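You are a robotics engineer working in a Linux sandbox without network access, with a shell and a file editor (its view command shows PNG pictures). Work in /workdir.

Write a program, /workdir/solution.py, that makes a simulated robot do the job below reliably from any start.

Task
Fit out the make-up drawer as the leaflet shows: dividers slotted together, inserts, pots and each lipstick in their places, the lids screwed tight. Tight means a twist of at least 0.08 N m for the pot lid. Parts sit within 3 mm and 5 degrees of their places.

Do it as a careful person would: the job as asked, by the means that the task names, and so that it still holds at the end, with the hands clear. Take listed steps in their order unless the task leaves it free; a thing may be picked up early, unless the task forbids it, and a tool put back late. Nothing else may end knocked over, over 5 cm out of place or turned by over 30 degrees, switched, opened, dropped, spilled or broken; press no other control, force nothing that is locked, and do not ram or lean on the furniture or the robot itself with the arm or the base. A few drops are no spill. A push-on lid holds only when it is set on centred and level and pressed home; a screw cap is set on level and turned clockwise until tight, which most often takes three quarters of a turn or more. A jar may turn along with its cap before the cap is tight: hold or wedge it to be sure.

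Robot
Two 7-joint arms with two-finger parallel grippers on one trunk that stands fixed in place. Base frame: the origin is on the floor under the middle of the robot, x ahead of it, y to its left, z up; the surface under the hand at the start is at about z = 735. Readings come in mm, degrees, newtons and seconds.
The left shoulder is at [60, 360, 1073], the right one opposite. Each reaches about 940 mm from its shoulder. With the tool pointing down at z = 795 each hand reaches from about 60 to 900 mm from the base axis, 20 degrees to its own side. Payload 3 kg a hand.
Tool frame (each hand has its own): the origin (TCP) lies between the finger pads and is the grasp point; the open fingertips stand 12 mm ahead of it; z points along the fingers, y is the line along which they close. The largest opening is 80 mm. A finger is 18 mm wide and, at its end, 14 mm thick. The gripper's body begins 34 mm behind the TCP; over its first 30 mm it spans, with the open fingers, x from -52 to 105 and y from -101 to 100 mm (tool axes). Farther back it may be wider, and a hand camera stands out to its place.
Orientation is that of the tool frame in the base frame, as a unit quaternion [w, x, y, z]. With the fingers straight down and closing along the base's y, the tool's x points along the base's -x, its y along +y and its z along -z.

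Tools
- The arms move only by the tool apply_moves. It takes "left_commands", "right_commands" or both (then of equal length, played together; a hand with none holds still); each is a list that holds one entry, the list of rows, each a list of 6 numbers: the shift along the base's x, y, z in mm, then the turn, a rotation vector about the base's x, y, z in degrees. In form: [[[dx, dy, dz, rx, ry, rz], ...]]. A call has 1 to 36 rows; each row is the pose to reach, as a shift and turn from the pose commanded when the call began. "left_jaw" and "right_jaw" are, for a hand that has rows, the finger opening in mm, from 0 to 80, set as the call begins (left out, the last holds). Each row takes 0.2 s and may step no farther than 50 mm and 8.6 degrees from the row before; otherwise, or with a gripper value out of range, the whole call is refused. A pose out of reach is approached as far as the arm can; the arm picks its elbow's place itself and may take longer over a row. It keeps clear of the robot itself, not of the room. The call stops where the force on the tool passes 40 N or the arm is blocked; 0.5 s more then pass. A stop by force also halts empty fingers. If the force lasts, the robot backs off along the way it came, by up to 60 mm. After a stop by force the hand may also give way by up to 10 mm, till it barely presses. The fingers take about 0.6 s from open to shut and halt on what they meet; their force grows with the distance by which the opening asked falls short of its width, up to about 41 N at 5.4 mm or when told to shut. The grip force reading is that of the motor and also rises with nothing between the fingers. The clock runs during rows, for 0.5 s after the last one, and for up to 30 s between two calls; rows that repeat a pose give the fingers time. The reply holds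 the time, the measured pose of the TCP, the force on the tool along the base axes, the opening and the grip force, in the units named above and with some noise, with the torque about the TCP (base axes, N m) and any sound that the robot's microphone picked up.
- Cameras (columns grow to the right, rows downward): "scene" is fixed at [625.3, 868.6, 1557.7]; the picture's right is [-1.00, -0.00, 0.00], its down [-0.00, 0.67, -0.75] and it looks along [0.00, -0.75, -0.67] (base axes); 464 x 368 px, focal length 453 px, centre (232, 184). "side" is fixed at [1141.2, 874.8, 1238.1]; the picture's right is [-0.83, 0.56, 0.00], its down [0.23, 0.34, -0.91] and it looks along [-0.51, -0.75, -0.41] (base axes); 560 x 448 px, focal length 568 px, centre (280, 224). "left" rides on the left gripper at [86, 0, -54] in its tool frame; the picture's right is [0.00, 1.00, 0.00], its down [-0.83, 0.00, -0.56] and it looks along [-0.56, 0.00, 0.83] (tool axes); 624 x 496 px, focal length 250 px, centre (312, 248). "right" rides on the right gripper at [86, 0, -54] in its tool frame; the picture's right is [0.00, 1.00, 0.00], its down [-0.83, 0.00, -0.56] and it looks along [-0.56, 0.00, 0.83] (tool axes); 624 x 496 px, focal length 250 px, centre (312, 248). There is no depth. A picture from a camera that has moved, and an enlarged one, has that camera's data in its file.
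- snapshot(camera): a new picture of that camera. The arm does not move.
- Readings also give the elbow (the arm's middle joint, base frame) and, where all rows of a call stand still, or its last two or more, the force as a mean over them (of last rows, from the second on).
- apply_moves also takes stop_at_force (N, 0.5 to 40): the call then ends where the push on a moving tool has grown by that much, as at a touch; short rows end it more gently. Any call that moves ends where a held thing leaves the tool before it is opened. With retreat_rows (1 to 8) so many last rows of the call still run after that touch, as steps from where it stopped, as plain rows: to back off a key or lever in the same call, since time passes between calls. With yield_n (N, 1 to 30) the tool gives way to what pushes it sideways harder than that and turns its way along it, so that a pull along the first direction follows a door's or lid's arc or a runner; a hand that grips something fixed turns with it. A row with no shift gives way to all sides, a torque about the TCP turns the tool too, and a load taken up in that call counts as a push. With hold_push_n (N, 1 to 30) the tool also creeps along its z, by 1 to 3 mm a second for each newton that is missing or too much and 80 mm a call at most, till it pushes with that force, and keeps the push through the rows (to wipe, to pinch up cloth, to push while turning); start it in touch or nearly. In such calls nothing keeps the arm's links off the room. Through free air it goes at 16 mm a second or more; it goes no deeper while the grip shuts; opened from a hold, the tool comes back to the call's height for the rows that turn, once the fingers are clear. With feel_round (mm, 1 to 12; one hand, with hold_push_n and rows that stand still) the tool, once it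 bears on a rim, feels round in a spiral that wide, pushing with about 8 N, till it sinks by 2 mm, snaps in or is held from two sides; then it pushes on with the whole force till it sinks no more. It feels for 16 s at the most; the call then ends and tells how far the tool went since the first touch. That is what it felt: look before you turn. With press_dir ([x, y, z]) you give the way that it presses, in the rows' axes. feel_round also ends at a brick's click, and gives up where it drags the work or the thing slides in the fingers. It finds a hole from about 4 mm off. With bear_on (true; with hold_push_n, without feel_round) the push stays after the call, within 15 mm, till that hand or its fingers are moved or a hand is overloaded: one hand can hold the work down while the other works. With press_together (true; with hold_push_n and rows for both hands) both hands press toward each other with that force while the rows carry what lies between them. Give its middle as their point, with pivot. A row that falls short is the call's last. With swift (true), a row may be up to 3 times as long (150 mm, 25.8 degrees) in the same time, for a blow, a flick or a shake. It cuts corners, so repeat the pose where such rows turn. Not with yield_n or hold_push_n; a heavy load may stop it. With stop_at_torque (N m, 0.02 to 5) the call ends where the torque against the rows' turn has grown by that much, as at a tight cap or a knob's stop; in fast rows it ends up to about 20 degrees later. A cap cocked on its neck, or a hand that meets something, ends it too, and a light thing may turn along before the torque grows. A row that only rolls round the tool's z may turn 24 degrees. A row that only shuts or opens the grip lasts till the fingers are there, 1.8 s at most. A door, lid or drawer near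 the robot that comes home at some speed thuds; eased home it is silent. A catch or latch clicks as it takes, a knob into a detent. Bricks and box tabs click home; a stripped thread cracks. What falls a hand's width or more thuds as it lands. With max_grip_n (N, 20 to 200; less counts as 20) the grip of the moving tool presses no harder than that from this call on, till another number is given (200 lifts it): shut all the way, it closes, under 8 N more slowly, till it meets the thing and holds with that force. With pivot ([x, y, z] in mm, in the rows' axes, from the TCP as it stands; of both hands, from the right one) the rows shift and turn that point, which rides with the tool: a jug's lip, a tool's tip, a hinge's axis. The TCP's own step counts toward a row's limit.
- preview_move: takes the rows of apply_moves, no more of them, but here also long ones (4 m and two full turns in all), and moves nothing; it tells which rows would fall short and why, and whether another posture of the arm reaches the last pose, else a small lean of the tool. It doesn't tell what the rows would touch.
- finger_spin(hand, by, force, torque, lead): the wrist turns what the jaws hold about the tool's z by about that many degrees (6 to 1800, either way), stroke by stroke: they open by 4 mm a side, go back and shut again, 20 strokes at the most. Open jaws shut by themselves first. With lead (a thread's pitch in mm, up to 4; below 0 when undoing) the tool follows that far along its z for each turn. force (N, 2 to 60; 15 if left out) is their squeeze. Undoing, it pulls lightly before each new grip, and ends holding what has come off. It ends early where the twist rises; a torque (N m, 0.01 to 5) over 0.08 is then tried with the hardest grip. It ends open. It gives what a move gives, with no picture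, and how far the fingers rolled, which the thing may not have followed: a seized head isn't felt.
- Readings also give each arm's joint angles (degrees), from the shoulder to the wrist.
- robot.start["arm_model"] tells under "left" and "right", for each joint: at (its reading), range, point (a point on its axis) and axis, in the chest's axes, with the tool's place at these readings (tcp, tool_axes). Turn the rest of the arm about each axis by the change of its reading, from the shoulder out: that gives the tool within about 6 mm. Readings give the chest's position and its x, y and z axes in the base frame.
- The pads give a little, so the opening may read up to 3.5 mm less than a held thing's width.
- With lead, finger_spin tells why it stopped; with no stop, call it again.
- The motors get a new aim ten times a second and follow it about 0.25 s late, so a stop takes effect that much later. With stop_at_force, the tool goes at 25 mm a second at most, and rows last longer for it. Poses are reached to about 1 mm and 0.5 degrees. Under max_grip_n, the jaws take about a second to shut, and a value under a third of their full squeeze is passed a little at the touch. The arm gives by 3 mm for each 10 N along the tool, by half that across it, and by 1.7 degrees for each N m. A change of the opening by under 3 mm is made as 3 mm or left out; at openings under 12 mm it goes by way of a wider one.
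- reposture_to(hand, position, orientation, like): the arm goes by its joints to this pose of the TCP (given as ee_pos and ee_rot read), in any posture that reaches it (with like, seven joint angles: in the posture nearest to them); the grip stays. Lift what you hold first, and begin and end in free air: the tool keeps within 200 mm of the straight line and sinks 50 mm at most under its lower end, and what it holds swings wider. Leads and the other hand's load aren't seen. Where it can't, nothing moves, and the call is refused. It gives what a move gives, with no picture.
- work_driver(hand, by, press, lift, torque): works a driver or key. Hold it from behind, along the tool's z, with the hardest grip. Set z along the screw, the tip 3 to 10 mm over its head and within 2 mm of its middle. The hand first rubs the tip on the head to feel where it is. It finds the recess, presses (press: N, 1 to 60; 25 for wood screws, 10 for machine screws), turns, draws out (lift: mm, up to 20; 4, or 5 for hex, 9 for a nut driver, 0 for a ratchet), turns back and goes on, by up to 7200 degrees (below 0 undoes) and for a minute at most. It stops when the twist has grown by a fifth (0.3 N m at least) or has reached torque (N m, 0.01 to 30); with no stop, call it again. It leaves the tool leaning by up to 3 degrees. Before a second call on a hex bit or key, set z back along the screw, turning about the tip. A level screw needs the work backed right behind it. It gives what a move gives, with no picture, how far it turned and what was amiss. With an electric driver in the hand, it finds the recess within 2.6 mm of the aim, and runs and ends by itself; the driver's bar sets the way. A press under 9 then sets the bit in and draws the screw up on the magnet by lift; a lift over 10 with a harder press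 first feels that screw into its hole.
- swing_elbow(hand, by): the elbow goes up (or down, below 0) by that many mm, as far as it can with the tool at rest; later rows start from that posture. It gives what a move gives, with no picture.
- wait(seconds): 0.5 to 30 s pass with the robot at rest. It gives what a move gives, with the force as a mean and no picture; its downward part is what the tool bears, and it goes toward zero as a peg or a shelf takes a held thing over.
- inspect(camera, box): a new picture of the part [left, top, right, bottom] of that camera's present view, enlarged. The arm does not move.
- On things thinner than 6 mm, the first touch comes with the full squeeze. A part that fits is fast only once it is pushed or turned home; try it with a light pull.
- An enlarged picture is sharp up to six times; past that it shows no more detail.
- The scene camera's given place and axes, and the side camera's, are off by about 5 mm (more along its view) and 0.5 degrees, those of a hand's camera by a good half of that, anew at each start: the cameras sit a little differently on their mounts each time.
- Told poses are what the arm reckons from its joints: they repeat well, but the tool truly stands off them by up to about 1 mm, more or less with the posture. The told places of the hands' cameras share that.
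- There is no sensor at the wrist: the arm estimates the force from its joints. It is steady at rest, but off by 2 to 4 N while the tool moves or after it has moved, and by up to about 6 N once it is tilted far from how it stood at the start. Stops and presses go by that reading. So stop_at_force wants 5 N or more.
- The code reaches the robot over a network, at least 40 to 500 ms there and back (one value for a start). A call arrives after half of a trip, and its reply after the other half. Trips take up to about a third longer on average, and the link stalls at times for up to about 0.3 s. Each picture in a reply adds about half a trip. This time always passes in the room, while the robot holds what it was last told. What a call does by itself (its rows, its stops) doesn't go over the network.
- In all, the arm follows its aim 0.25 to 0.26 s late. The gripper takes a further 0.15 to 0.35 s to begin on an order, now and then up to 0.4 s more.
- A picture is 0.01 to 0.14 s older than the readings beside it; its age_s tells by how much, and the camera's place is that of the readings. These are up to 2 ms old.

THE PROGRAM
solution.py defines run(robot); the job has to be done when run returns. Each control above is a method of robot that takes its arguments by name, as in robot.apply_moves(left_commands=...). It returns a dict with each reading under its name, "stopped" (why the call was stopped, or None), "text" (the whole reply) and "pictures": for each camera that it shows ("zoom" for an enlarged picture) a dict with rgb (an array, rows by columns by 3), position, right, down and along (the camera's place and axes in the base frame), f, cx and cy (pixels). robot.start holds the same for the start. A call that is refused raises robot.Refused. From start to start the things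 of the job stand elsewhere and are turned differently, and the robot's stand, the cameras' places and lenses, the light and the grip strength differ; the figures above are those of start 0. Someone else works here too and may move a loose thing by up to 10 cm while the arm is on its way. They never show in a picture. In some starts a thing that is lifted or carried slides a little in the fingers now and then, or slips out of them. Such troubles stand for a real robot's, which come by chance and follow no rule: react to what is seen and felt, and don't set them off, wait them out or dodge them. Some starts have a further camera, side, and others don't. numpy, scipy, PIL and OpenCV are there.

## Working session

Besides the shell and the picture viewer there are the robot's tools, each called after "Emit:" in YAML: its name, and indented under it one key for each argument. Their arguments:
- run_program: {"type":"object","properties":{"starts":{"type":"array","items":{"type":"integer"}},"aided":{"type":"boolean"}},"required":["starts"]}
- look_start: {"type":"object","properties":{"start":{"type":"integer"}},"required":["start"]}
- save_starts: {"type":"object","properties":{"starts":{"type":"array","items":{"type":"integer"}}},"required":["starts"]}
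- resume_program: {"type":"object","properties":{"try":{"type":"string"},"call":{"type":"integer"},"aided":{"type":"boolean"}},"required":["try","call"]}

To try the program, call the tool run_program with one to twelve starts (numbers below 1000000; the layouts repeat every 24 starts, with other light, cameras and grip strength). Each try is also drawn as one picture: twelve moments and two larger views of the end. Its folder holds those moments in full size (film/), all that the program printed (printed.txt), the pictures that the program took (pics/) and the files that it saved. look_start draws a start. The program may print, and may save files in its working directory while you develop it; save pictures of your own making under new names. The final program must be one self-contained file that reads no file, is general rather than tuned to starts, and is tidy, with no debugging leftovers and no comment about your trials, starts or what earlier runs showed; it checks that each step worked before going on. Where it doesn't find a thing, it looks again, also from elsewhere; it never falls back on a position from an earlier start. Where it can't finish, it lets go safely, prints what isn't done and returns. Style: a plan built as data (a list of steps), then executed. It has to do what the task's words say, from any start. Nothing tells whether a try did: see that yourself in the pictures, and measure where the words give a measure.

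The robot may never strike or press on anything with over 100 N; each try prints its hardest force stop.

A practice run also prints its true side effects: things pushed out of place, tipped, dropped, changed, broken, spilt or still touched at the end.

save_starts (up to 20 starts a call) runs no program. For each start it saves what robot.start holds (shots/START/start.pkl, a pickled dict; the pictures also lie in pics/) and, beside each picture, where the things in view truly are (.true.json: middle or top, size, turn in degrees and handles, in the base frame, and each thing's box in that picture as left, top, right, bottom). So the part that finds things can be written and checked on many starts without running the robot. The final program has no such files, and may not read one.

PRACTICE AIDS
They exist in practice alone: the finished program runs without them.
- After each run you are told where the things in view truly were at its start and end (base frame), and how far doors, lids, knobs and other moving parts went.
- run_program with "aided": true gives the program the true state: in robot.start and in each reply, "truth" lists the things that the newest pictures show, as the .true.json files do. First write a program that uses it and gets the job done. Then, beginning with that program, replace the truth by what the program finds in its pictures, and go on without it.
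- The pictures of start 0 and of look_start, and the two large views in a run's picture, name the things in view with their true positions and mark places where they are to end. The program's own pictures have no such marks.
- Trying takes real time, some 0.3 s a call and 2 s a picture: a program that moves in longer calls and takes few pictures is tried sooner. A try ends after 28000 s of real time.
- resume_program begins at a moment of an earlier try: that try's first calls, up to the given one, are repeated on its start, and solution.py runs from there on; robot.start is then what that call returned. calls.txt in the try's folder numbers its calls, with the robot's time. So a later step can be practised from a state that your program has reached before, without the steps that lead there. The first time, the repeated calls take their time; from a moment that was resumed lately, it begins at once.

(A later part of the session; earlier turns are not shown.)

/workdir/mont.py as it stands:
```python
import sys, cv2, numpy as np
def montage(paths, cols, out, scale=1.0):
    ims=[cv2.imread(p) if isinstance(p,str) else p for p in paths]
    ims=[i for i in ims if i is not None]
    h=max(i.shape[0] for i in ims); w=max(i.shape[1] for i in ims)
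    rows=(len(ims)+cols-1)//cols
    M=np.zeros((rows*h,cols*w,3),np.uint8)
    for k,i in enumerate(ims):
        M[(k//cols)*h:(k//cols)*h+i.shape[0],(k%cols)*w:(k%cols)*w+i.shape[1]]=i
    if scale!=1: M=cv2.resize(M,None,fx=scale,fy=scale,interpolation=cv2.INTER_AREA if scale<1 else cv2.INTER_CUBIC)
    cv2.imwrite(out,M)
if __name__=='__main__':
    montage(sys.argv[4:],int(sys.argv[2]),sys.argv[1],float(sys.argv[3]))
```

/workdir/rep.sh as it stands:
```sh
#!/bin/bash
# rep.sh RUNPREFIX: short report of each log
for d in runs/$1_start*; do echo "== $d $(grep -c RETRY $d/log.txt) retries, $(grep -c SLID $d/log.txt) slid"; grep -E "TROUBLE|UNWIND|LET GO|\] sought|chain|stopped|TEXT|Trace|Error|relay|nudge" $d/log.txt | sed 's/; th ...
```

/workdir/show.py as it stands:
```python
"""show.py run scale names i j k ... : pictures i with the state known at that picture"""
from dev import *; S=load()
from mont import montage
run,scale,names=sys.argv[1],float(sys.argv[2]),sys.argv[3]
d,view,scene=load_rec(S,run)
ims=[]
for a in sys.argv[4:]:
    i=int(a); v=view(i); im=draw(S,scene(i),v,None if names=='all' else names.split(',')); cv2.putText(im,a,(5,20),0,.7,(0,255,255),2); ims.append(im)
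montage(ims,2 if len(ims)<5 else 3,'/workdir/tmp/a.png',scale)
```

Emit:
run_program:
  starts: [21,22,23,24,28,29,33,34]

```text
start 21: the program ran to its end; ended at 1784 s after 1227 calls; force stops 0; side effects: none; picture: runs/047_start21/film.png
truly, at the start (base frame, mm): make-up drawer middle [670.0, 59.0, 769.0], turned -135.0 degrees; long divider middle [937.0, 313.0, 759.0], turned -48.0 degrees; long divider middle [911.0, 290.0, 759.0], turned -48.0 degrees; short divider middle [885.0, 266.0, 759.0], turned -48.0 degrees; short divider middle [859.0, 243.0, 759.0], turned -48.0 degrees; short divider middle [833.0, 219.0, 759.0], turned -48.0 degrees; lipstick stand middle [587.0, -184.0, 755.0], turned 38.0 degrees; ring pad middle [529.0, -117.0, 755.0], turned -134.0 degrees; pin caddy middle [476.0, -53.0, 754.0], turned -135.0 degrees; red lipstick middle [397.0, 78.0, 760.0], turned 5.0 degrees; orange lipstick middle [413.0, -71.0, 760.0], turned 162.0 degrees; black lipstick middle [428.0, 54.0, 760.0], turned -65.0 degrees; blue lipstick middle [399.0, 19.0, 760.0], turned 141.0 degrees; square pot middle [338.0, -35.0, 753.0], turned -135.0 degrees; square pot middle [390.0, -140.0, 753.0], turned -147.0 degrees; square pot middle [537.0, -267.0, 753.0], turned 27.0 degrees
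truly, at the end (base frame, mm): make-up drawer middle [676.0, 58.0, 769.0], turned -135.0 degrees; long divider middle [669.0, 65.0, 755.0], turned -135.0 degrees; long divider middle [714.0, 20.0, 755.0], turned -135.0 degrees; short divider middle [647.0, -2.0, 755.0], turned -45.0 degrees; short divider middle [691.0, 43.0, 755.0], turned -45.0 degrees; short divider middle [736.0, 88.0, 755.0], turned -45.0 degrees; lipstick stand middle [758.0, 20.0, 761.0], turned -136.0 degrees; ring pad middle [669.0, 20.0, 761.0], turned -135.0 degrees; pin caddy middle [667.0, 110.0, 760.0], turned -45.0 degrees; red lipstick middle [758.0, 39.0, 772.0], turned 44.0 degrees; orange lipstick middle [739.0, 21.0, 772.0], turned -137.0 degrees; black lipstick middle [777.0, 19.0, 778.0], turned -47.0 degrees; blue lipstick middle [757.0, 1.0, 778.0], turned 133.0 degrees; square pot middle [667.0, -70.0, 759.0], turned -137.0 degrees; square pot middle [803.0, 65.0, 759.0], turned -137.0 degrees; square pot middle [577.0, 20.0, 759.0], turned 43.0 degrees
middle short divider: the left arm fell short
middle short divider: the left arm fell short
middle short divider: the left arm fell short
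black lipstick: something slipped out of the left hand
left [] calls 1227 pics 418 time 1426 cpu 101 MB 368

start 22: the program ran to its end; ended at 1761 s after 1189 calls; force stops 0; side effects: none; picture: runs/047_start22/film.png
truly, at the start (base frame, mm): make-up drawer middle [671.0, 132.0, 769.0], turned -135.0 degrees; long divider middle [941.0, 325.0, 759.0], turned -53.0 degrees; long divider middle [913.0, 304.0, 759.0], turned -53.0 degrees; short divider middle [885.0, 283.0, 759.0], turned -53.0 degrees; short divider middle [857.0, 261.0, 759.0], turned -53.0 degrees; short divider middle [829.0, 240.0, 759.0], turned -53.0 degrees; lipstick stand middle [603.0, -127.0, 755.0], turned 35.0 degrees; ring pad middle [529.0, -17.0, 755.0], turned -148.0 degrees; pin caddy middle [438.0, 64.0, 754.0], turned -117.0 degrees; red lipstick middle [311.0, 74.0, 760.0], turned -132.0 degrees; orange lipstick middle [670.0, 407.0, 760.0], turned 36.0 degrees; black lipstick middle [386.0, 154.0, 760.0], turned 35.0 degrees; blue lipstick middle [459.0, 154.0, 760.0], turned 57.0 degrees; square pot middle [328.0, 8.0, 753.0], turned -128.0 degrees; square pot middle [413.0, -28.0, 753.0], turned -139.0 degrees; square pot middle [449.0, -118.0, 753.0], turned -125.0 degrees
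truly, at the end (base frame, mm): make-up drawer middle [679.0, 138.0, 769.0], turned -136.0 degrees; long divider middle [672.0, 146.0, 755.0], turned -136.0 degrees; long divider middle [717.0, 100.0, 755.0], turned -136.0 degrees; short divider middle [649.0, 79.0, 755.0], turned -46.0 degrees; short divider middle [694.0, 123.0, 755.0], turned -46.0 degrees; short divider middle [740.0, 167.0, 755.0], turned -46.0 degrees; lipstick stand middle [761.0, 100.0, 761.0], turned -136.0 degrees; ring pad middle [671.0, 101.0, 761.0], turned -136.0 degrees; pin caddy middle [671.0, 191.0, 760.0], turned -136.0 degrees; red lipstick middle [761.0, 120.0, 772.0], turned -135.0 degrees; orange lipstick middle [741.0, 101.0, 772.0], turned 44.0 degrees; black lipstick middle [780.0, 101.0, 778.0], turned 44.0 degrees; blue lipstick middle [761.0, 81.0, 778.0], turned 45.0 degrees; square pot middle [581.0, 102.0, 759.0], turned -138.0 degrees; square pot middle [669.0, 10.0, 759.0], turned -138.0 degrees; square pot middle [719.0, 235.0, 759.0], turned -48.0 degrees
left [] calls 1189 pics 414 time 1362 cpu 96 MB 342

start 23: the program ran to its end; ended at 2039 s after 1440 calls; force stops 0; side effects: none; picture: runs/047_start23/film.png
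truly, at the start (base frame, mm): make-up drawer middle [674.0, 134.0, 769.0], turned -132.0 degrees; long divider middle [872.0, 412.0, 759.0], turned -49.0 degrees; long divider middle [846.0, 389.0, 759.0], turned -49.0 degrees; short divider middle [820.0, 366.0, 759.0], turned -49.0 degrees; short divider middle [794.0, 343.0, 759.0], turned -49.0 degrees; short divider middle [767.0, 320.0, 759.0], turned -49.0 degrees; lipstick stand middle [593.0, -97.0, 755.0], turned 142.0 degrees; ring pad middle [511.0, -60.0, 755.0], turned -120.0 degrees; pin caddy middle [464.0, 43.0, 754.0], turned -41.0 degrees; red lipstick middle [481.0, 253.0, 760.0], turned -48.0 degrees; orange lipstick middle [365.0, 83.0, 760.0], turned 76.0 degrees; black lipstick middle [561.0, 255.0, 760.0], turned -20.0 degrees; blue lipstick middle [333.0, 111.0, 760.0], turned 63.0 degrees; square pot middle [336.0, 29.0, 753.0], turned -133.0 degrees; square pot middle [363.0, -60.0, 753.0], turned 28.0 degrees; square pot middle [437.0, -123.0, 753.0], turned 175.0 degrees
truly, at the end (base frame, mm): make-up drawer middle [679.0, 140.0, 769.0], turned -132.0 degrees; long divider middle [672.0, 147.0, 755.0], turned -132.0 degrees; long divider middle [719.0, 104.0, 755.0], turned -132.0 degrees; short divider middle [738.0, 172.0, 755.0], turned -42.0 degrees; short divider middle [653.0, 78.0, 755.0], turned -42.0 degrees; short divider middle [695.0, 125.0, 755.0], turned -42.0 degrees; lipstick stand middle [763.0, 105.0, 761.0], turned -134.0 degrees; ring pad middle [673.0, 102.0, 761.0], turned -132.0 degrees; pin caddy middle [668.0, 192.0, 760.0], turned 48.0 degrees; red lipstick middle [763.0, 124.0, 772.0], turned -43.0 degrees; orange lipstick middle [744.0, 106.0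, 772.0], turned 46.0 degrees; black lipstick middle [783.0, 105.0, 778.0], turned -44.0 degrees; blue lipstick middle [764.0, 86.0, 778.0], turned 46.0 degrees; square pot middle [712.0, 239.0, 759.0], turned -134.0 degrees; square pot middle [678.0, 12.0, 759.0], turned 46.0 degrees; square pot middle [807.0, 153.0, 759.0], turned -133.0 degrees
red lipstick: something slipped out of the left hand
red lipstick: the hands cannot meet to pass on the red lipstick
red lipstick: the hands cannot meet to pass on the red lipstick
red lipstick: the hands cannot meet to pass on the red lipstick
red lipstick: the hands cannot meet to pass on the red lipstick
orange lipstick: something slipped out of the left hand
left [] calls 1440 pics 431 time 1550 cpu 134 MB 428

start 24: the program ran to its end; ended at 578 s after 349 calls; force stops 1, the hardest at 40 N; side effects: none; picture: runs/047_start24/film.png
truly, at the start (base frame, mm): make-up drawer middle [658.0, 58.0, 769.0], turned -132.0 degrees; long divider middle [947.0, 310.0, 759.0], turned -47.0 degrees; long divider middle [922.0, 286.0, 759.0], turned -47.0 degrees; short divider middle [896.0, 263.0, 759.0], turned -47.0 degrees; short divider middle [870.0, 239.0, 759.0], turned -47.0 degrees; short divider middle [844.0, 215.0, 759.0], turned -47.0 degrees; lipstick stand middle [587.0, -165.0, 755.0], turned -116.0 degrees; ring pad middle [653.0, -245.0, 755.0], turned 143.0 degrees; pin caddy middle [482.0, -65.0, 754.0], turned 116.0 degrees; red lipstick middle [410.0, -90.0, 760.0], turned 60.0 degrees; orange lipstick middle [551.0, 196.0, 760.0], turned 70.0 degrees; black lipstick middle [346.0, -8.0, 760.0], turned -85.0 degrees; blue lipstick middle [489.0, 146.0, 760.0], turned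 -112.0 degrees; square pot middle [302.0, -64.0, 753.0], turned 133.0 degrees; square pot middle [442.0, -151.0, 753.0], turned -148.0 degrees; square pot middle [496.0, -216.0, 753.0], turned 152.0 degrees
truly, at the end (base frame, mm): make-up drawer middle [658.0, 61.0, 769.0], turned -132.0 degrees; long divider middle [650.0, 68.0, 755.0], turned -132.0 degrees; long divider middle [697.0, 25.0, 755.0], turned -132.0 degrees; short divider middle [631.0, -1.0, 755.0], turned -42.0 degrees; short divider middle [676.0, 45.0, 778.0], turned -42.0 degrees; short divider middle [716.0, 94.0, 755.0], turned -42.0 degrees; lipstick stand middle [587.0, -165.0, 755.0], turned -116.0 degrees; ring pad middle [653.0, -245.0, 755.0], turned 143.0 degrees; pin caddy middle [482.0, -65.0, 754.0], turned 116.0 degrees; red lipstick middle [410.0, -90.0, 760.0], turned 60.0 degrees; orange lipstick middle [551.0, 196.0, 760.0], turned 70.0 degrees; black lipstick middle [346.0, -8.0, 760.0], turned -85.0 degrees; blue lipstick middle [489.0, 146.0, 760.0], turned -112.0 degrees; square pot middle [302.0, -64.0, 753.0], turned 133.0 degrees; square pot middle [442.0, -151.0, 753.0], turned -148.0 degrees; square pot middle [496.0, -216.0, 753.0], turned 152.0 degrees
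middle short divider: the left arm fell short
middle short divider: the left arm fell short
middle short divider: the left arm fell short
middle short divider: the left arm fell short
middle short divider: the left arm fell short
middle short divider: the left arm fell short
middle short divider: the left arm fell short
middle short divider: the left arm fell short
right short divider: the left arm was stopped on its way
left [4, 6, 7, 8, 9, 10, 11, 12, 13, 14, 15, 16, 17, 18, 19, 20, 21, 22, 23, 24, 25, 26, 27, 28, 29, 30, 31, 32] calls 349 pics 115 time 430 cpu 51 MB 336

start 28: the program ran to its end; ended at 1972 s after 1196 calls; force stops 0; side effects: none; picture: runs/047_start28/film.png
truly, at the start (base frame, mm): make-up drawer middle [668.0, 105.0, 769.0], turned -139.0 degrees; long divider middle [932.0, 347.0, 759.0], turned -52.0 degrees; long divider middle [904.0, 326.0, 759.0], turned -52.0 degrees; short divider middle [876.0, 305.0, 759.0], turned -52.0 degrees; short divider middle [848.0, 283.0, 759.0], turned -52.0 degrees; short divider middle [821.0, 262.0, 759.0], turned -52.0 degrees; lipstick stand middle [682.0, -152.0, 755.0], turned -151.0 degrees; ring pad middle [530.0, -53.0, 755.0], turned -147.0 degrees; pin caddy middle [451.0, 32.0, 754.0], turned -133.0 degrees; red lipstick middle [385.0, 134.0, 760.0], turned -154.0 degrees; orange lipstick middle [646.0, 329.0, 760.0], turned 60.0 degrees; black lipstick middle [455.0, 134.0, 760.0], turned -91.0 degrees; blue lipstick middle [390.0, 80.0, 760.0], turned 118.0 degrees; square pot middle [332.0, 19.0, 753.0], turned -104.0 degrees; square pot middle [403.0, -36.0, 753.0], turned -145.0 degrees; square pot middle [463.0, -134.0, 753.0], turned 120.0 degrees
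truly, at the end (base frame, mm): make-up drawer middle [677.0, 111.0, 769.0], turned -139.0 degrees; long divider middle [670.0, 119.0, 755.0], turned -139.0 degrees; long divider middle [712.0, 70.0, 755.0], turned 41.0 degrees; short divider middle [643.0, 53.0, 755.0], turned -49.0 degrees; short divider middle [691.0, 95.0, 755.0], turned -49.0 degrees; short divider middle [739.0, 136.0, 755.0], turned -49.0 degrees; lipstick stand middle [755.0, 67.0, 761.0], turned -139.0 degrees; ring pad middle [666.0, 74.0, 761.0], turned -139.0 degrees; pin caddy middle [672.0, 163.0, 760.0], turned -48.0 degrees; red lipstick middle [756.0, 87.0, 772.0], turned -138.0 degrees; orange lipstick middle [736.0, 68.0, 772.0], turned 42.0 degrees; black lipstick middle [775.0, 66.0, 778.0], turned -49.0 degrees; blue lipstick middle [754.0, 49.0, 778.0], turned 131.0 degrees; square pot middle [721.0, 205.0, 759.0], turned -51.0 degrees; square pot middle [659.0, -16.0, 759.0], turned -142.0 degrees; square pot middle [804.0, 109.0, 759.0], turned 129.0 degrees
lipstick stand: not where it was: lipstick stand
left [] calls 1196 pics 409 time 1473 cpu 137 MB 361

start 29: the program ran to its end; ended at 1783 s after 1271 calls; force stops 0; side effects: none; picture: runs/047_start29/film.png
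truly, at the start (base frame, mm): make-up drawer middle [671.0, -9.0, 769.0], turned -135.0 degrees; long divider middle [915.0, 269.0, 759.0], turned -54.0 degrees; long divider middle [887.0, 249.0, 759.0], turned -54.0 degrees; short divider middle [858.0, 228.0, 759.0], turned -54.0 degrees; short divider middle [830.0, 207.0, 759.0], turned -54.0 degrees; short divider middle [802.0, 186.0, 759.0], turned -54.0 degrees; lipstick stand middle [598.0, -229.0, 755.0], turned 144.0 degrees; ring pad middle [474.0, -221.0, 755.0], turned 23.0 degrees; pin caddy middle [477.0, -96.0, 754.0], turned 150.0 degrees; red lipstick middle [391.0, -98.0, 760.0], turned 14.0 degrees; orange lipstick middle [436.0, -140.0, 760.0], turned 119.0 degrees; black lipstick middle [359.0, -69.0, 760.0], turned -145.0 degrees; blue lipstick middle [423.0, -45.0, 760.0], turned 123.0 degrees; square pot middle [305.0, -89.0, 753.0], turned -43.0 degrees; square pot middle [367.0, -165.0, 753.0], turned 32.0 degrees; square pot middle [538.0, -286.0, 753.0], turned -38.0 degrees
truly, at the end (base frame, mm): make-up drawer middle [677.0, -4.0, 769.0], turned -139.0 degrees; long divider middle [670.0, 4.0, 755.0], turned -139.0 degrees; long divider middle [712.0, -45.0, 755.0], turned 41.0 degrees; short divider middle [643.0, -62.0, 755.0], turned -49.0 degrees; short divider middle [691.0, -21.0, 755.0], turned -50.0 degrees; short divider middle [739.0, 21.0, 755.0], turned -49.0 degrees; lipstick stand middle [756.0, -50.0, 761.0], turned -140.0 degrees; ring pad middle [667.0, -41.0, 761.0], turned 41.0 degrees; pin caddy middle [673.0, 49.0, 760.0], turned -138.0 degrees; red lipstick middle [757.0, -31.0, 772.0], turned 41.0 degrees; orange lipstick middle [736.0, -48.0, 772.0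], turned 131.0 degrees; black lipstick middle [775.0, -51.0, 778.0], turned -140.0 degrees; blue lipstick middle [754.0, -69.0, 778.0], turned 131.0 degrees; square pot middle [575.0, -35.0, 759.0], turned -51.0 degrees; square pot middle [721.0, 91.0, 759.0], turned 38.0 degrees; square pot middle [803.0, -7.0, 759.0], turned -51.0 degrees
middle short divider: the short divider met something on its way down
left [] calls 1271 pics 436 time 1426 cpu 104 MB 353

start 33: the program ran to its end; ended at 1782 s after 1168 calls; force stops 0; side effects: none; picture: runs/047_start33/film.png
truly, at the start (base frame, mm): make-up drawer middle [657.0, 39.0, 769.0], turned -135.0 degrees; long divider middle [909.0, 283.0, 759.0], turned -32.0 degrees; long divider middle [891.0, 253.0, 759.0], turned -32.0 degrees; short divider middle [873.0, 223.0, 759.0], turned -32.0 degrees; short divider middle [854.0, 193.0, 759.0], turned -32.0 degrees; short divider middle [836.0, 164.0, 759.0], turned -32.0 degrees; lipstick stand middle [591.0, -173.0, 755.0], turned -135.0 degrees; ring pad middle [509.0, -92.0, 755.0], turned -124.0 degrees; pin caddy middle [444.0, -41.0, 754.0], turned 56.0 degrees; red lipstick middle [379.0, 16.0, 760.0], turned -147.0 degrees; orange lipstick middle [641.0, 253.0, 760.0], turned 169.0 degrees; black lipstick middle [515.0, -186.0, 760.0], turned 98.0 degrees; blue lipstick middle [604.0, 299.0, 760.0], turned 44.0 degrees; square pot middle [346.0, -73.0, 753.0], turned 26.0 degrees; square pot middle [405.0, -131.0, 753.0], turned 122.0 degrees; square pot middle [648.0, -304.0, 753.0], turned -97.0 degrees
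truly, at the end (base frame, mm): make-up drawer middle [668.0, 42.0, 769.0], turned -135.0 degrees; long divider middle [661.0, 49.0, 755.0], turned -135.0 degrees; long divider middle [706.0, 4.0, 755.0], turned -135.0 degrees; short divider middle [639.0, -19.0, 755.0], turned -45.0 degrees; short divider middle [683.0, 26.0, 755.0], turned -45.0 degrees; short divider middle [728.0, 72.0, 755.0], turned -45.0 degrees; lipstick stand middle [750.0, 4.0, 761.0], turned -137.0 degrees; ring pad middle [661.0, 4.0, 761.0], turned -135.0 degrees; pin caddy middle [659.0, 94.0, 760.0], turned 136.0 degrees; red lipstick middle [751.0, 24.0, 772.0], turned -136.0 degrees; orange lipstick middle [731.0, 5.0, 772.0], turned 133.0 degrees; black lipstick middle [769.0, 3.0, 778.0], turned 133.0 degrees; blue lipstick middle [749.0, -15.0, 778.0], turned 43.0 degrees; square pot middle [795.0, 50.0, 759.0], turned 43.0 degrees; square pot middle [661.0, -86.0, 759.0], turned 134.0 degrees; square pot middle [570.0, 3.0, 759.0], turned -48.0 degrees
middle short divider: the left arm fell short
middle short divider: the left arm fell short
middle short divider: the left arm fell short
middle short divider: the left arm fell short
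middle short divider: the left arm fell short
left [] calls 1168 pics 380 time 1351 cpu 91 MB 345

start 34: the program ran to its end; ended at 1827 s after 1179 calls; force stops 1, the hardest at 40 N; side effects: none; picture: runs/047_start34/film.png
truly, at the start (base frame, mm): make-up drawer middle [687.0, 43.0, 769.0], turned -139.0 degrees; long divider middle [864.0, 377.0, 759.0], turned -50.0 degrees; long divider middle [837.0, 354.0, 759.0], turned -50.0 degrees; short divider middle [810.0, 332.0, 759.0], turned -50.0 degrees; short divider middle [783.0, 309.0, 759.0], turned -50.0 degrees; short divider middle [756.0, 287.0, 759.0], turned -50.0 degrees; lipstick stand middle [597.0, -172.0, 755.0], turned 104.0 degrees; ring pad middle [529.0, -110.0, 755.0], turned -135.0 degrees; pin caddy middle [464.0, -63.0, 754.0], turned -140.0 degrees; red lipstick middle [263.0, -30.0, 760.0], turned 166.0 degrees; orange lipstick middle [646.0, -247.0, 760.0], turned -139.0 degrees; black lipstick middle [406.0, 115.0, 760.0], turned 172.0 degrees; blue lipstick middle [674.0, -281.0, 760.0], turned -126.0 degrees; square pot middle [335.0, -41.0, 753.0], turned -129.0 degrees; square pot middle [408.0, -122.0, 753.0], turned -136.0 degrees; square pot middle [469.0, -222.0, 753.0], turned -53.0 degrees
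truly, at the end (base frame, mm): make-up drawer middle [694.0, 48.0, 769.0], turned -140.0 degrees; long divider middle [687.0, 56.0, 755.0], turned -140.0 degrees; long divider middle [728.0, 7.0, 755.0], turned 40.0 degrees; short divider middle [659.0, -10.0, 755.0], turned -50.0 degrees; short divider middle [708.0, 31.0, 755.0], turned -50.0 degrees; short divider middle [756.0, 73.0, 755.0], turned -50.0 degrees; lipstick stand middle [772.0, 2.0, 761.0], turned -141.0 degrees; ring pad middle [683.0, 11.0, 761.0], turned -140.0 degrees; pin caddy middle [691.0, 101.0, 760.0], turned -48.0 degrees; red lipstick middle [774.0, 22.0, 772.0], turned -141.0 degrees; orange lipstick middle [753.0, 5.0, 772.0], turned -141.0 degrees; black lipstick middle [791.0, 0.0, 778.0], turned -141.0 degrees; blue lipstick middle [770.0, -16.0, 778.0], turned -142.0 degrees; square pot middle [739.0, 142.0, 759.0], turned -50.0 degrees; square pot middle [675.0, -79.0, 759.0], turned -142.0 degrees; square pot middle [821.0, 45.0, 759.0], turned -51.0 degrees
left [] calls 1179 pics 371 time 1381 cpu 89 MB 342
```

```bash
cd /workdir; ./rep.sh 047 130 14; awk '/STEP 4/{p=1} p' runs/047_start24/log.txt | grep -v watch | cut -c1-170 | head -60
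```

```text
== runs/047_start21 0 retries, 1 slid
[239/86] TROUBLE middle short divider the left arm fell short
[245/86] TROUBLE middle short divider the left arm fell short
[251/86] TROUBLE middle short divider the left arm fell short
[440/162]    stopped: stopped in row 6 (left hand): the held thing left the tool
[440/162] TROUBLE black lipstick something slipped out of the left hand
[442/162] LET GO black lipstick [427.87  53.38  24.9 ]
[452/165] sought black lipstick 0.77 478 tilt 0 lean 0 [-0.45  1.17 24.81] in drawer [ 162.28 -195.77   24.25]
== runs/047_start22 4 retries, 9 slid
== runs/047_start23 1 retries, 9 slid
[361/141]    stopped: stopped in row 6 (left hand): the held thing left the tool
[361/141] TROUBLE red lipstick something slipped out of the left hand
[363/141] LET GO red lipstick [480.59 252.69  25.2 ]
[373/144] sought red lipstick 0.82 482 tilt 91 lean 2 [ 14.97 -19.26   9.63] in drawer [  45.68 -220.28    8.8 ]
[375/144] chain 3.85 [('right', array([1., 0., 0.]), array([ 7.,  0., 10.]), 0), ('left', array([0., 0., 1.]), array([-0.,  0., 44
[411/149] TROUBLE red lipstick the hands cannot meet to pass on the red lipstick
[417/149] LET GO red lipstick [479.48 250.96  12.22]
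[430/152] sought red lipstick 0.72 475 tilt 90 lean 0 [-0.41  1.5   8.11] in drawer [  44.94 -220.57    7.28]
[432/152] chain 4.32 [('right', array([ 0., -1.,  0.]), array([-0., -7., 10.]), 0), ('left', array([0., 0., 1.]), array([ 0.,  0.,
[468/157] TROUBLE red lipstick the hands cannot meet to pass on the red lipstick
[474/157] LET GO red lipstick [478.5  251.79   9.26]
[486/160] sought red lipstick 0.71 475 tilt 90 lean 0 [ 0.14 -0.01  8.11] in drawer [  44.98 -220.37    7.28]
[488/160] chain 4.33 [('right', array([1., 0., 0.]), array([ 7.,  0., 10.]), 0), ('left', array([0., 0., 1.]), array([-0.,  0., 44
[524/165] TROUBLE red lipstick the hands cannot meet to pass on the red lipstick
== runs/047_start24 0 retries, 1 slid
[253/96] TROUBLE middle short divider the left arm fell short
[259/96] TROUBLE middle short divider the left arm fell short
[265/96] TROUBLE middle short divider the left arm fell short
[271/96] TROUBLE middle short divider the left arm fell short
[277/96] TROUBLE middle short divider the left arm fell short
[283/96] TROUBLE middle short divider the left arm fell short
[289/96] TROUBLE middle short divider the left arm fell short
[295/96] TROUBLE middle short divider the left arm fell short
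[301/98]    stopped: stopped in row 12 (left hand): the force on the tool passed its limit at 40 N 
[301/98] TROUBLE right short divider the left arm was stopped on its way
== runs/047_start28 0 retries, 2 slid
[339/128] relay to [481.73   8.88] 9.8 56
[373/140] TROUBLE lipstick stand not where it was: lipstick stand
[384/143] sought lipstick stand 0.81 1151 tilt 0 lean 0 [ 13.19 -58.73  19.85] in drawer [231.11 -16.36  19.26]
== runs/047_start29 0 retries, 1 slid
[204/71] TROUBLE middle short divider the short divider met something on its way down
== runs/047_start33 0 retries, 1 slid
[223/80] TROUBLE middle short divider the left arm fell short
[229/80] TROUBLE middle short divider the left arm fell short
[235/80] TROUBLE middle short divider the left arm fell short
[241/80] TROUBLE middle short divider the left arm fell short
[247/80] TROUBLE middle short divider the left arm fell short
== runs/047_start34 0 retries, 2 slid
[500/195]    stopped: stopped in row 1 (left hand): the force on the tool passed its limit at 40 N 
[209/78] #### STEP 4 middle short divider fit_in cpu 45 MB 336 301
[210/78] way short divider left cost 3.72 at [-12.92   0.    25.11] pitch 14 stretch [673, 559] 13. 13 15.
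[212/79] host rack [ 0.01 -0.57  0.14  0.04  0.18 -0.13] 0.89 729
[212/79] relook short divider [-0.59 -0.03  0.    0.    0.   -0.09] 0.98 125
[215/81] host rack [-0.06  0.2   0.4  -0.03  0.07  0.03] 0.88 633
[215/81] relook short divider [ 0.15 -0.04 -0.    0.   -0.   -0.08] 1. 136
[216/81] grip short divider [-0.69  0.2   0.32 -0.03 -0.04 -0.18]
[223/83] load SLID [ 0.46  0.24 -0.04 -0.    0.06  0.09] 0.99 0.67 [-2.53 -0.13 -3.97  0.    2.87 -0.18] 0.87 0.72 140 3.5
[223/83] host drawer [-0.05  0.34  0.1  -0.06 -0.05 -0.02] 0.86 1963
[227/85] load  [-0.76 -0.01  0.08 -0.    0.01  0.02] 0.95 0.7 118 3.5
[227/85] host drawer [ 0.03 -0.11  0.11 -0.1  -0.04  0.  ] 0.86 1810
[227/85] miss [1.44 0.6  0.85]
[230/87] load  [-1.07  0.01  0.1  -0.    0.02  0.01] 0.96 0.69 110 3.5
[230/87] host drawer [ 0.17 -0.16  0.08 -0.11 -0.05  0.02] 0.88 1801
[230/87] miss [0.61 0.4  0.89]
[233/89] load  [-0.05  0.01  0.1  -0.    0.03  0.02] 0.88 0.63 124 3.5
[233/89] host drawer [ 0.04  0.21  0.25 -0.1  -0.06 -0.01] 0.88 1762
[233/89] miss [1.39 0.71 0.61]
[236/91] load  [-0.89  0.01  0.11 -0.    0.03  0.01] 0.96 0.68 114 3.5
[236/91] host drawer [-0.08  0.05  0.04 -0.09 -0.08 -0.01] 0.86 1807
[236/91] miss [1.24 0.33 0.5 ]
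[239/93] load  [-0.05  0.01  0.1  -0.    0.02  0.02] 0.87 0.62 124 3.5
[239/93] host drawer [-0.04 -0.01  0.27 -0.12 -0.05  0.04] 0.88 1804
[239/93] miss [0.61 0.48 0.6 ]
[242/95] load  [-1.13  0.04  0.09 -0.    0.02  0.01] 0.95 0.71 107 3.5
[242/95] host drawer [-0.05 -0.13  0.24 -0.09 -0.06 -0.02] 0.88 1798
[242/95] miss [0.72 0.4  0.74]
[245/96] load  [-1.03  0.01  0.05 -0.    0.01  0.01] 0.95 0.7 57 3.5
[246/96] down 1.22 [ 0.85 -0.21 16.22  0.2  -0.24  0.18] [ 1.  -2.2  1.7]
[251/96]   short left [-0.38 -0.35 -0.  ] [ 0.66 -0.16  4.46]
[252/96]   short left [ 0.2  -0.44 -0.  ] [ 0.86 -0.06  4.36]
[253/96]   short left [-0.3  -0.13  0.11] [ 0.56 -0.26  4.16]
[253/96] TROUBLE middle short divider the left arm fell short
[254/96] #### STEP 4 middle short divider fit_in cpu 48 MB 336 345
[257/96]   short left [-0.15 -0.07 -0.11] [0.66 0.04 4.66]
[258/96]   short left [-0.38 -0.35 -0.  ] [0.76 0.04 4.36]
[259/96]   short left [-0.38 -0.35 -0.  ] [ 0.56 -0.16  4.16]
[259/96] TROUBLE middle short divider the left arm fell short
[260/96] #### STEP 4 middle short divider fit_in cpu 48 MB 336 350
[263/96]   short left [-0.3  -0.13 -0.  ] [ 0.36 -0.16  4.76]
[264/96]   short left [ 0.2  -0.44 -0.  ] [1.06 0.54 4.46]
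[265/96]   short left [-0.3  -0.13  0.15] [ 0.56 -0.26  4.26]
[265/96] TROUBLE middle short divider the left arm fell short
[266/96] #### STEP 4 middle short divider fit_in cpu 48 MB 336 355
[269/96]   short left [-0.53 -0.41 -0.  ] [ 0.86 -0.06  4.66]
[270/96]   short left [ 0.13 -0.3  -0.  ] [ 0.86 -0.06  4.56]
[271/96]   short left [-0.4  -0.09 -0.  ] [1.06 0.24 4.26]
[271/96] TROUBLE middle short divider the left arm fell short
[272/96] #### STEP 4 middle short divider fit_in cpu 48 MB 336 361
[275/96]   short left [ 0.03 -0.26 -0.  ] [ 0.56 -0.36  4.76]
[276/96]   short left [-0.59 -0.26 -0.  ] [0.96 0.04 4.46]
[277/96]   short left [-0.27 -0.39  0.15] [ 0.76 -0.06  4.36]
[277/96] TROUBLE middle short divider the left arm fell short
[278/96] #### STEP 4 middle short divider fit_in cpu 48 MB 336 365
[281/96]   short left [-0.12 -0.32 -0.  ] [ 0.56 -0.26  4.76]
[282/96]   short left [-0.31 -0.49 -0.  ] [ 0.56 -0.26  4.56]
[283/96]   short left [-0.34 -0.24  0.11] [ 0.86 -0.06  4.36]
[283/96] TROUBLE middle short divider the left arm fell short
[284/96] #### STEP 4 middle short divider fit_in cpu 48 MB 336 371
[287/96]   short left [ 0.28 -0.23 -0.  ] [ 0.56 -0.16  4.76]
```

```bash
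cd /workdir; grep -H SLID runs/047_start{21,24,28,29,33,34}/log.txt | cut -c10-190; grep -H SLID runs/047_start22/log.txt | cut -c10-190; grep -h "pressed" runs/047_start{21,33}/log.txt | head -20; python3 show.py 047_start24 1 short 81 82 83 84
```

```text
start21/log.txt:[219/79] load SLID [-1.67 -0.25 -0.02 -0.01 -0.01 -0.03] 0.9 0.62 [-1.31 -0.18 -7.38  0.01  8.24  0.05] 0.94 0.68 114 3.3
start24/log.txt:[223/83] load SLID [ 0.46  0.24 -0.04 -0.    0.06  0.09] 0.99 0.67 [-2.53 -0.13 -3.97  0.    2.87 -0.18] 0.87 0.72 140 3.5
start28/log.txt:[148/51] load SLID [-0.73  0.22  0.4   0.    0.04 -0.02] 0.8 0.52 [-0.48  0.21  2.16  0.    2.14  0.02] 0.85 0.55 284 3.7
start28/log.txt:[357/135] load SLID [-0.59 -2.1  -0.22  0.15 -0.26  0.11] 0.67 0.41 [-0.52  2.14 -0.26  0.18 -0.25  0.08] 0.95 0.64 664 57.
start29/log.txt:[210/73] load SLID [-0.36  0.09 -0.1   0.01  0.13 -0.21] 0.99 0.58 [-0.19  0.14 -3.84 -0.02  0.86 -0.19] 0.99 0.62 212 3.2
start33/log.txt:[203/73] load SLID [-0.07  0.31 -0.01 -0.   -0.02  0.  ] 0.96 0.73 [-0.98  0.31 -1.83 -0.02  2.12  0.01] 0.95 0.77 171 3.5
start34/log.txt:[170/61] load SLID [ 1.91  0.26  0.02 -0.    0.09  0.01] 1. 0.63 [ 0.68  0.26  0.17 -0.    1.78  0.01] 1. 0.7 172 3.4
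start34/log.txt:[444/173] load SLID [-0.1  -1.09  0.52 -0.37  0.22 -2.22] 0.9 0.63 [-0.56 -1.24  0.71 -0.46 -0.1  -3.77] 1. 0.67 174 16.5
start22/log.txt:[125/44] load SLID [-2.24  0.41  0.23 -0.01 -0.12 -0.03] 0.72 0.49 [-2.07  0.39  1.66 -0.01 -4.13 -0.09] 0.87 0.57 134 3.6
start22/log.txt:[135/51] load SLID [ 0.86  0.07  0.32 -0.01 -0.2   0.09] 0.85 0.51 [ 0.02  0.09 -0.68 -0.02 -2.94  0.04] 0.88 0.58 131 3.6
start22/log.txt:[143/57] load SLID [-0.56 -0.04  0.13 -0.03  0.02  0.03] 0.82 0.5 [-0.02 -0.03 -0.12 -0.02 -0.15  0.02] 0.83 0.54 264 3.6
start22/log.txt:[145/58] load SLID [ 0.82 -0.02  0.24 -0.01 -0.03 -0.05] 0.81 0.48 [ 0.68 -0.01 -0.38 -0.02 -3.07 -0.07] 0.9 0.54 128 3.6
start22/log.txt:[208/82] load SLID [-1.78  0.49  0.09 -0.01 -0.09 -0.13] 0.85 0.59 [-1.13  0.48  1.32 -0.01  0.35 -0.11] 0.9 0.63 192 3.6
start22/log.txt:[238/92] load SLID [-1.38  0.5   0.06 -0.02  0.02 -0.05] 0.84 0.54 [-0.47  0.51  1.77 -0.02 -1.85 -0.04] 0.88 0.58 182 3.6
start22/log.txt:[242/94] load SLID [-0.18  0.03  0.02 -0.   -0.04 -0.02] 0.92 0.62 [-0.94  0.06 -1.08 -0.03  1.4   0.04] 0.92 0.66 181 3.6
start22/log.txt:[251/99] load SLID [ 0.86 -0.14 -0.06 -0.04 -0.17  0.12] 0.84 0.62 [ 1.17 -0.06 -2.68 -0.05 -7.7  -0.04] 0.99 0.71 147 3.6
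start22/log.txt:[915/349] load SLID [-0.93  0.64  1.24 -0.11 -2.71 -0.1 ] 0.83 0.48 [-0.22  0.52  1.61  0.07  0.76 -0.02] 0.97 0.54 107 39.
[118/36] pressed -0.35
[163/56] pressed -0.29
[202/72] pressed -0.3
[256/86] pressed -0.36
[286/96] pressed -0.35
[108/34] pressed -0.16
[149/52] pressed -0.67
[182/64] pressed -0.59
[252/80] pressed -0.64
[285/92] pressed -0.26
```

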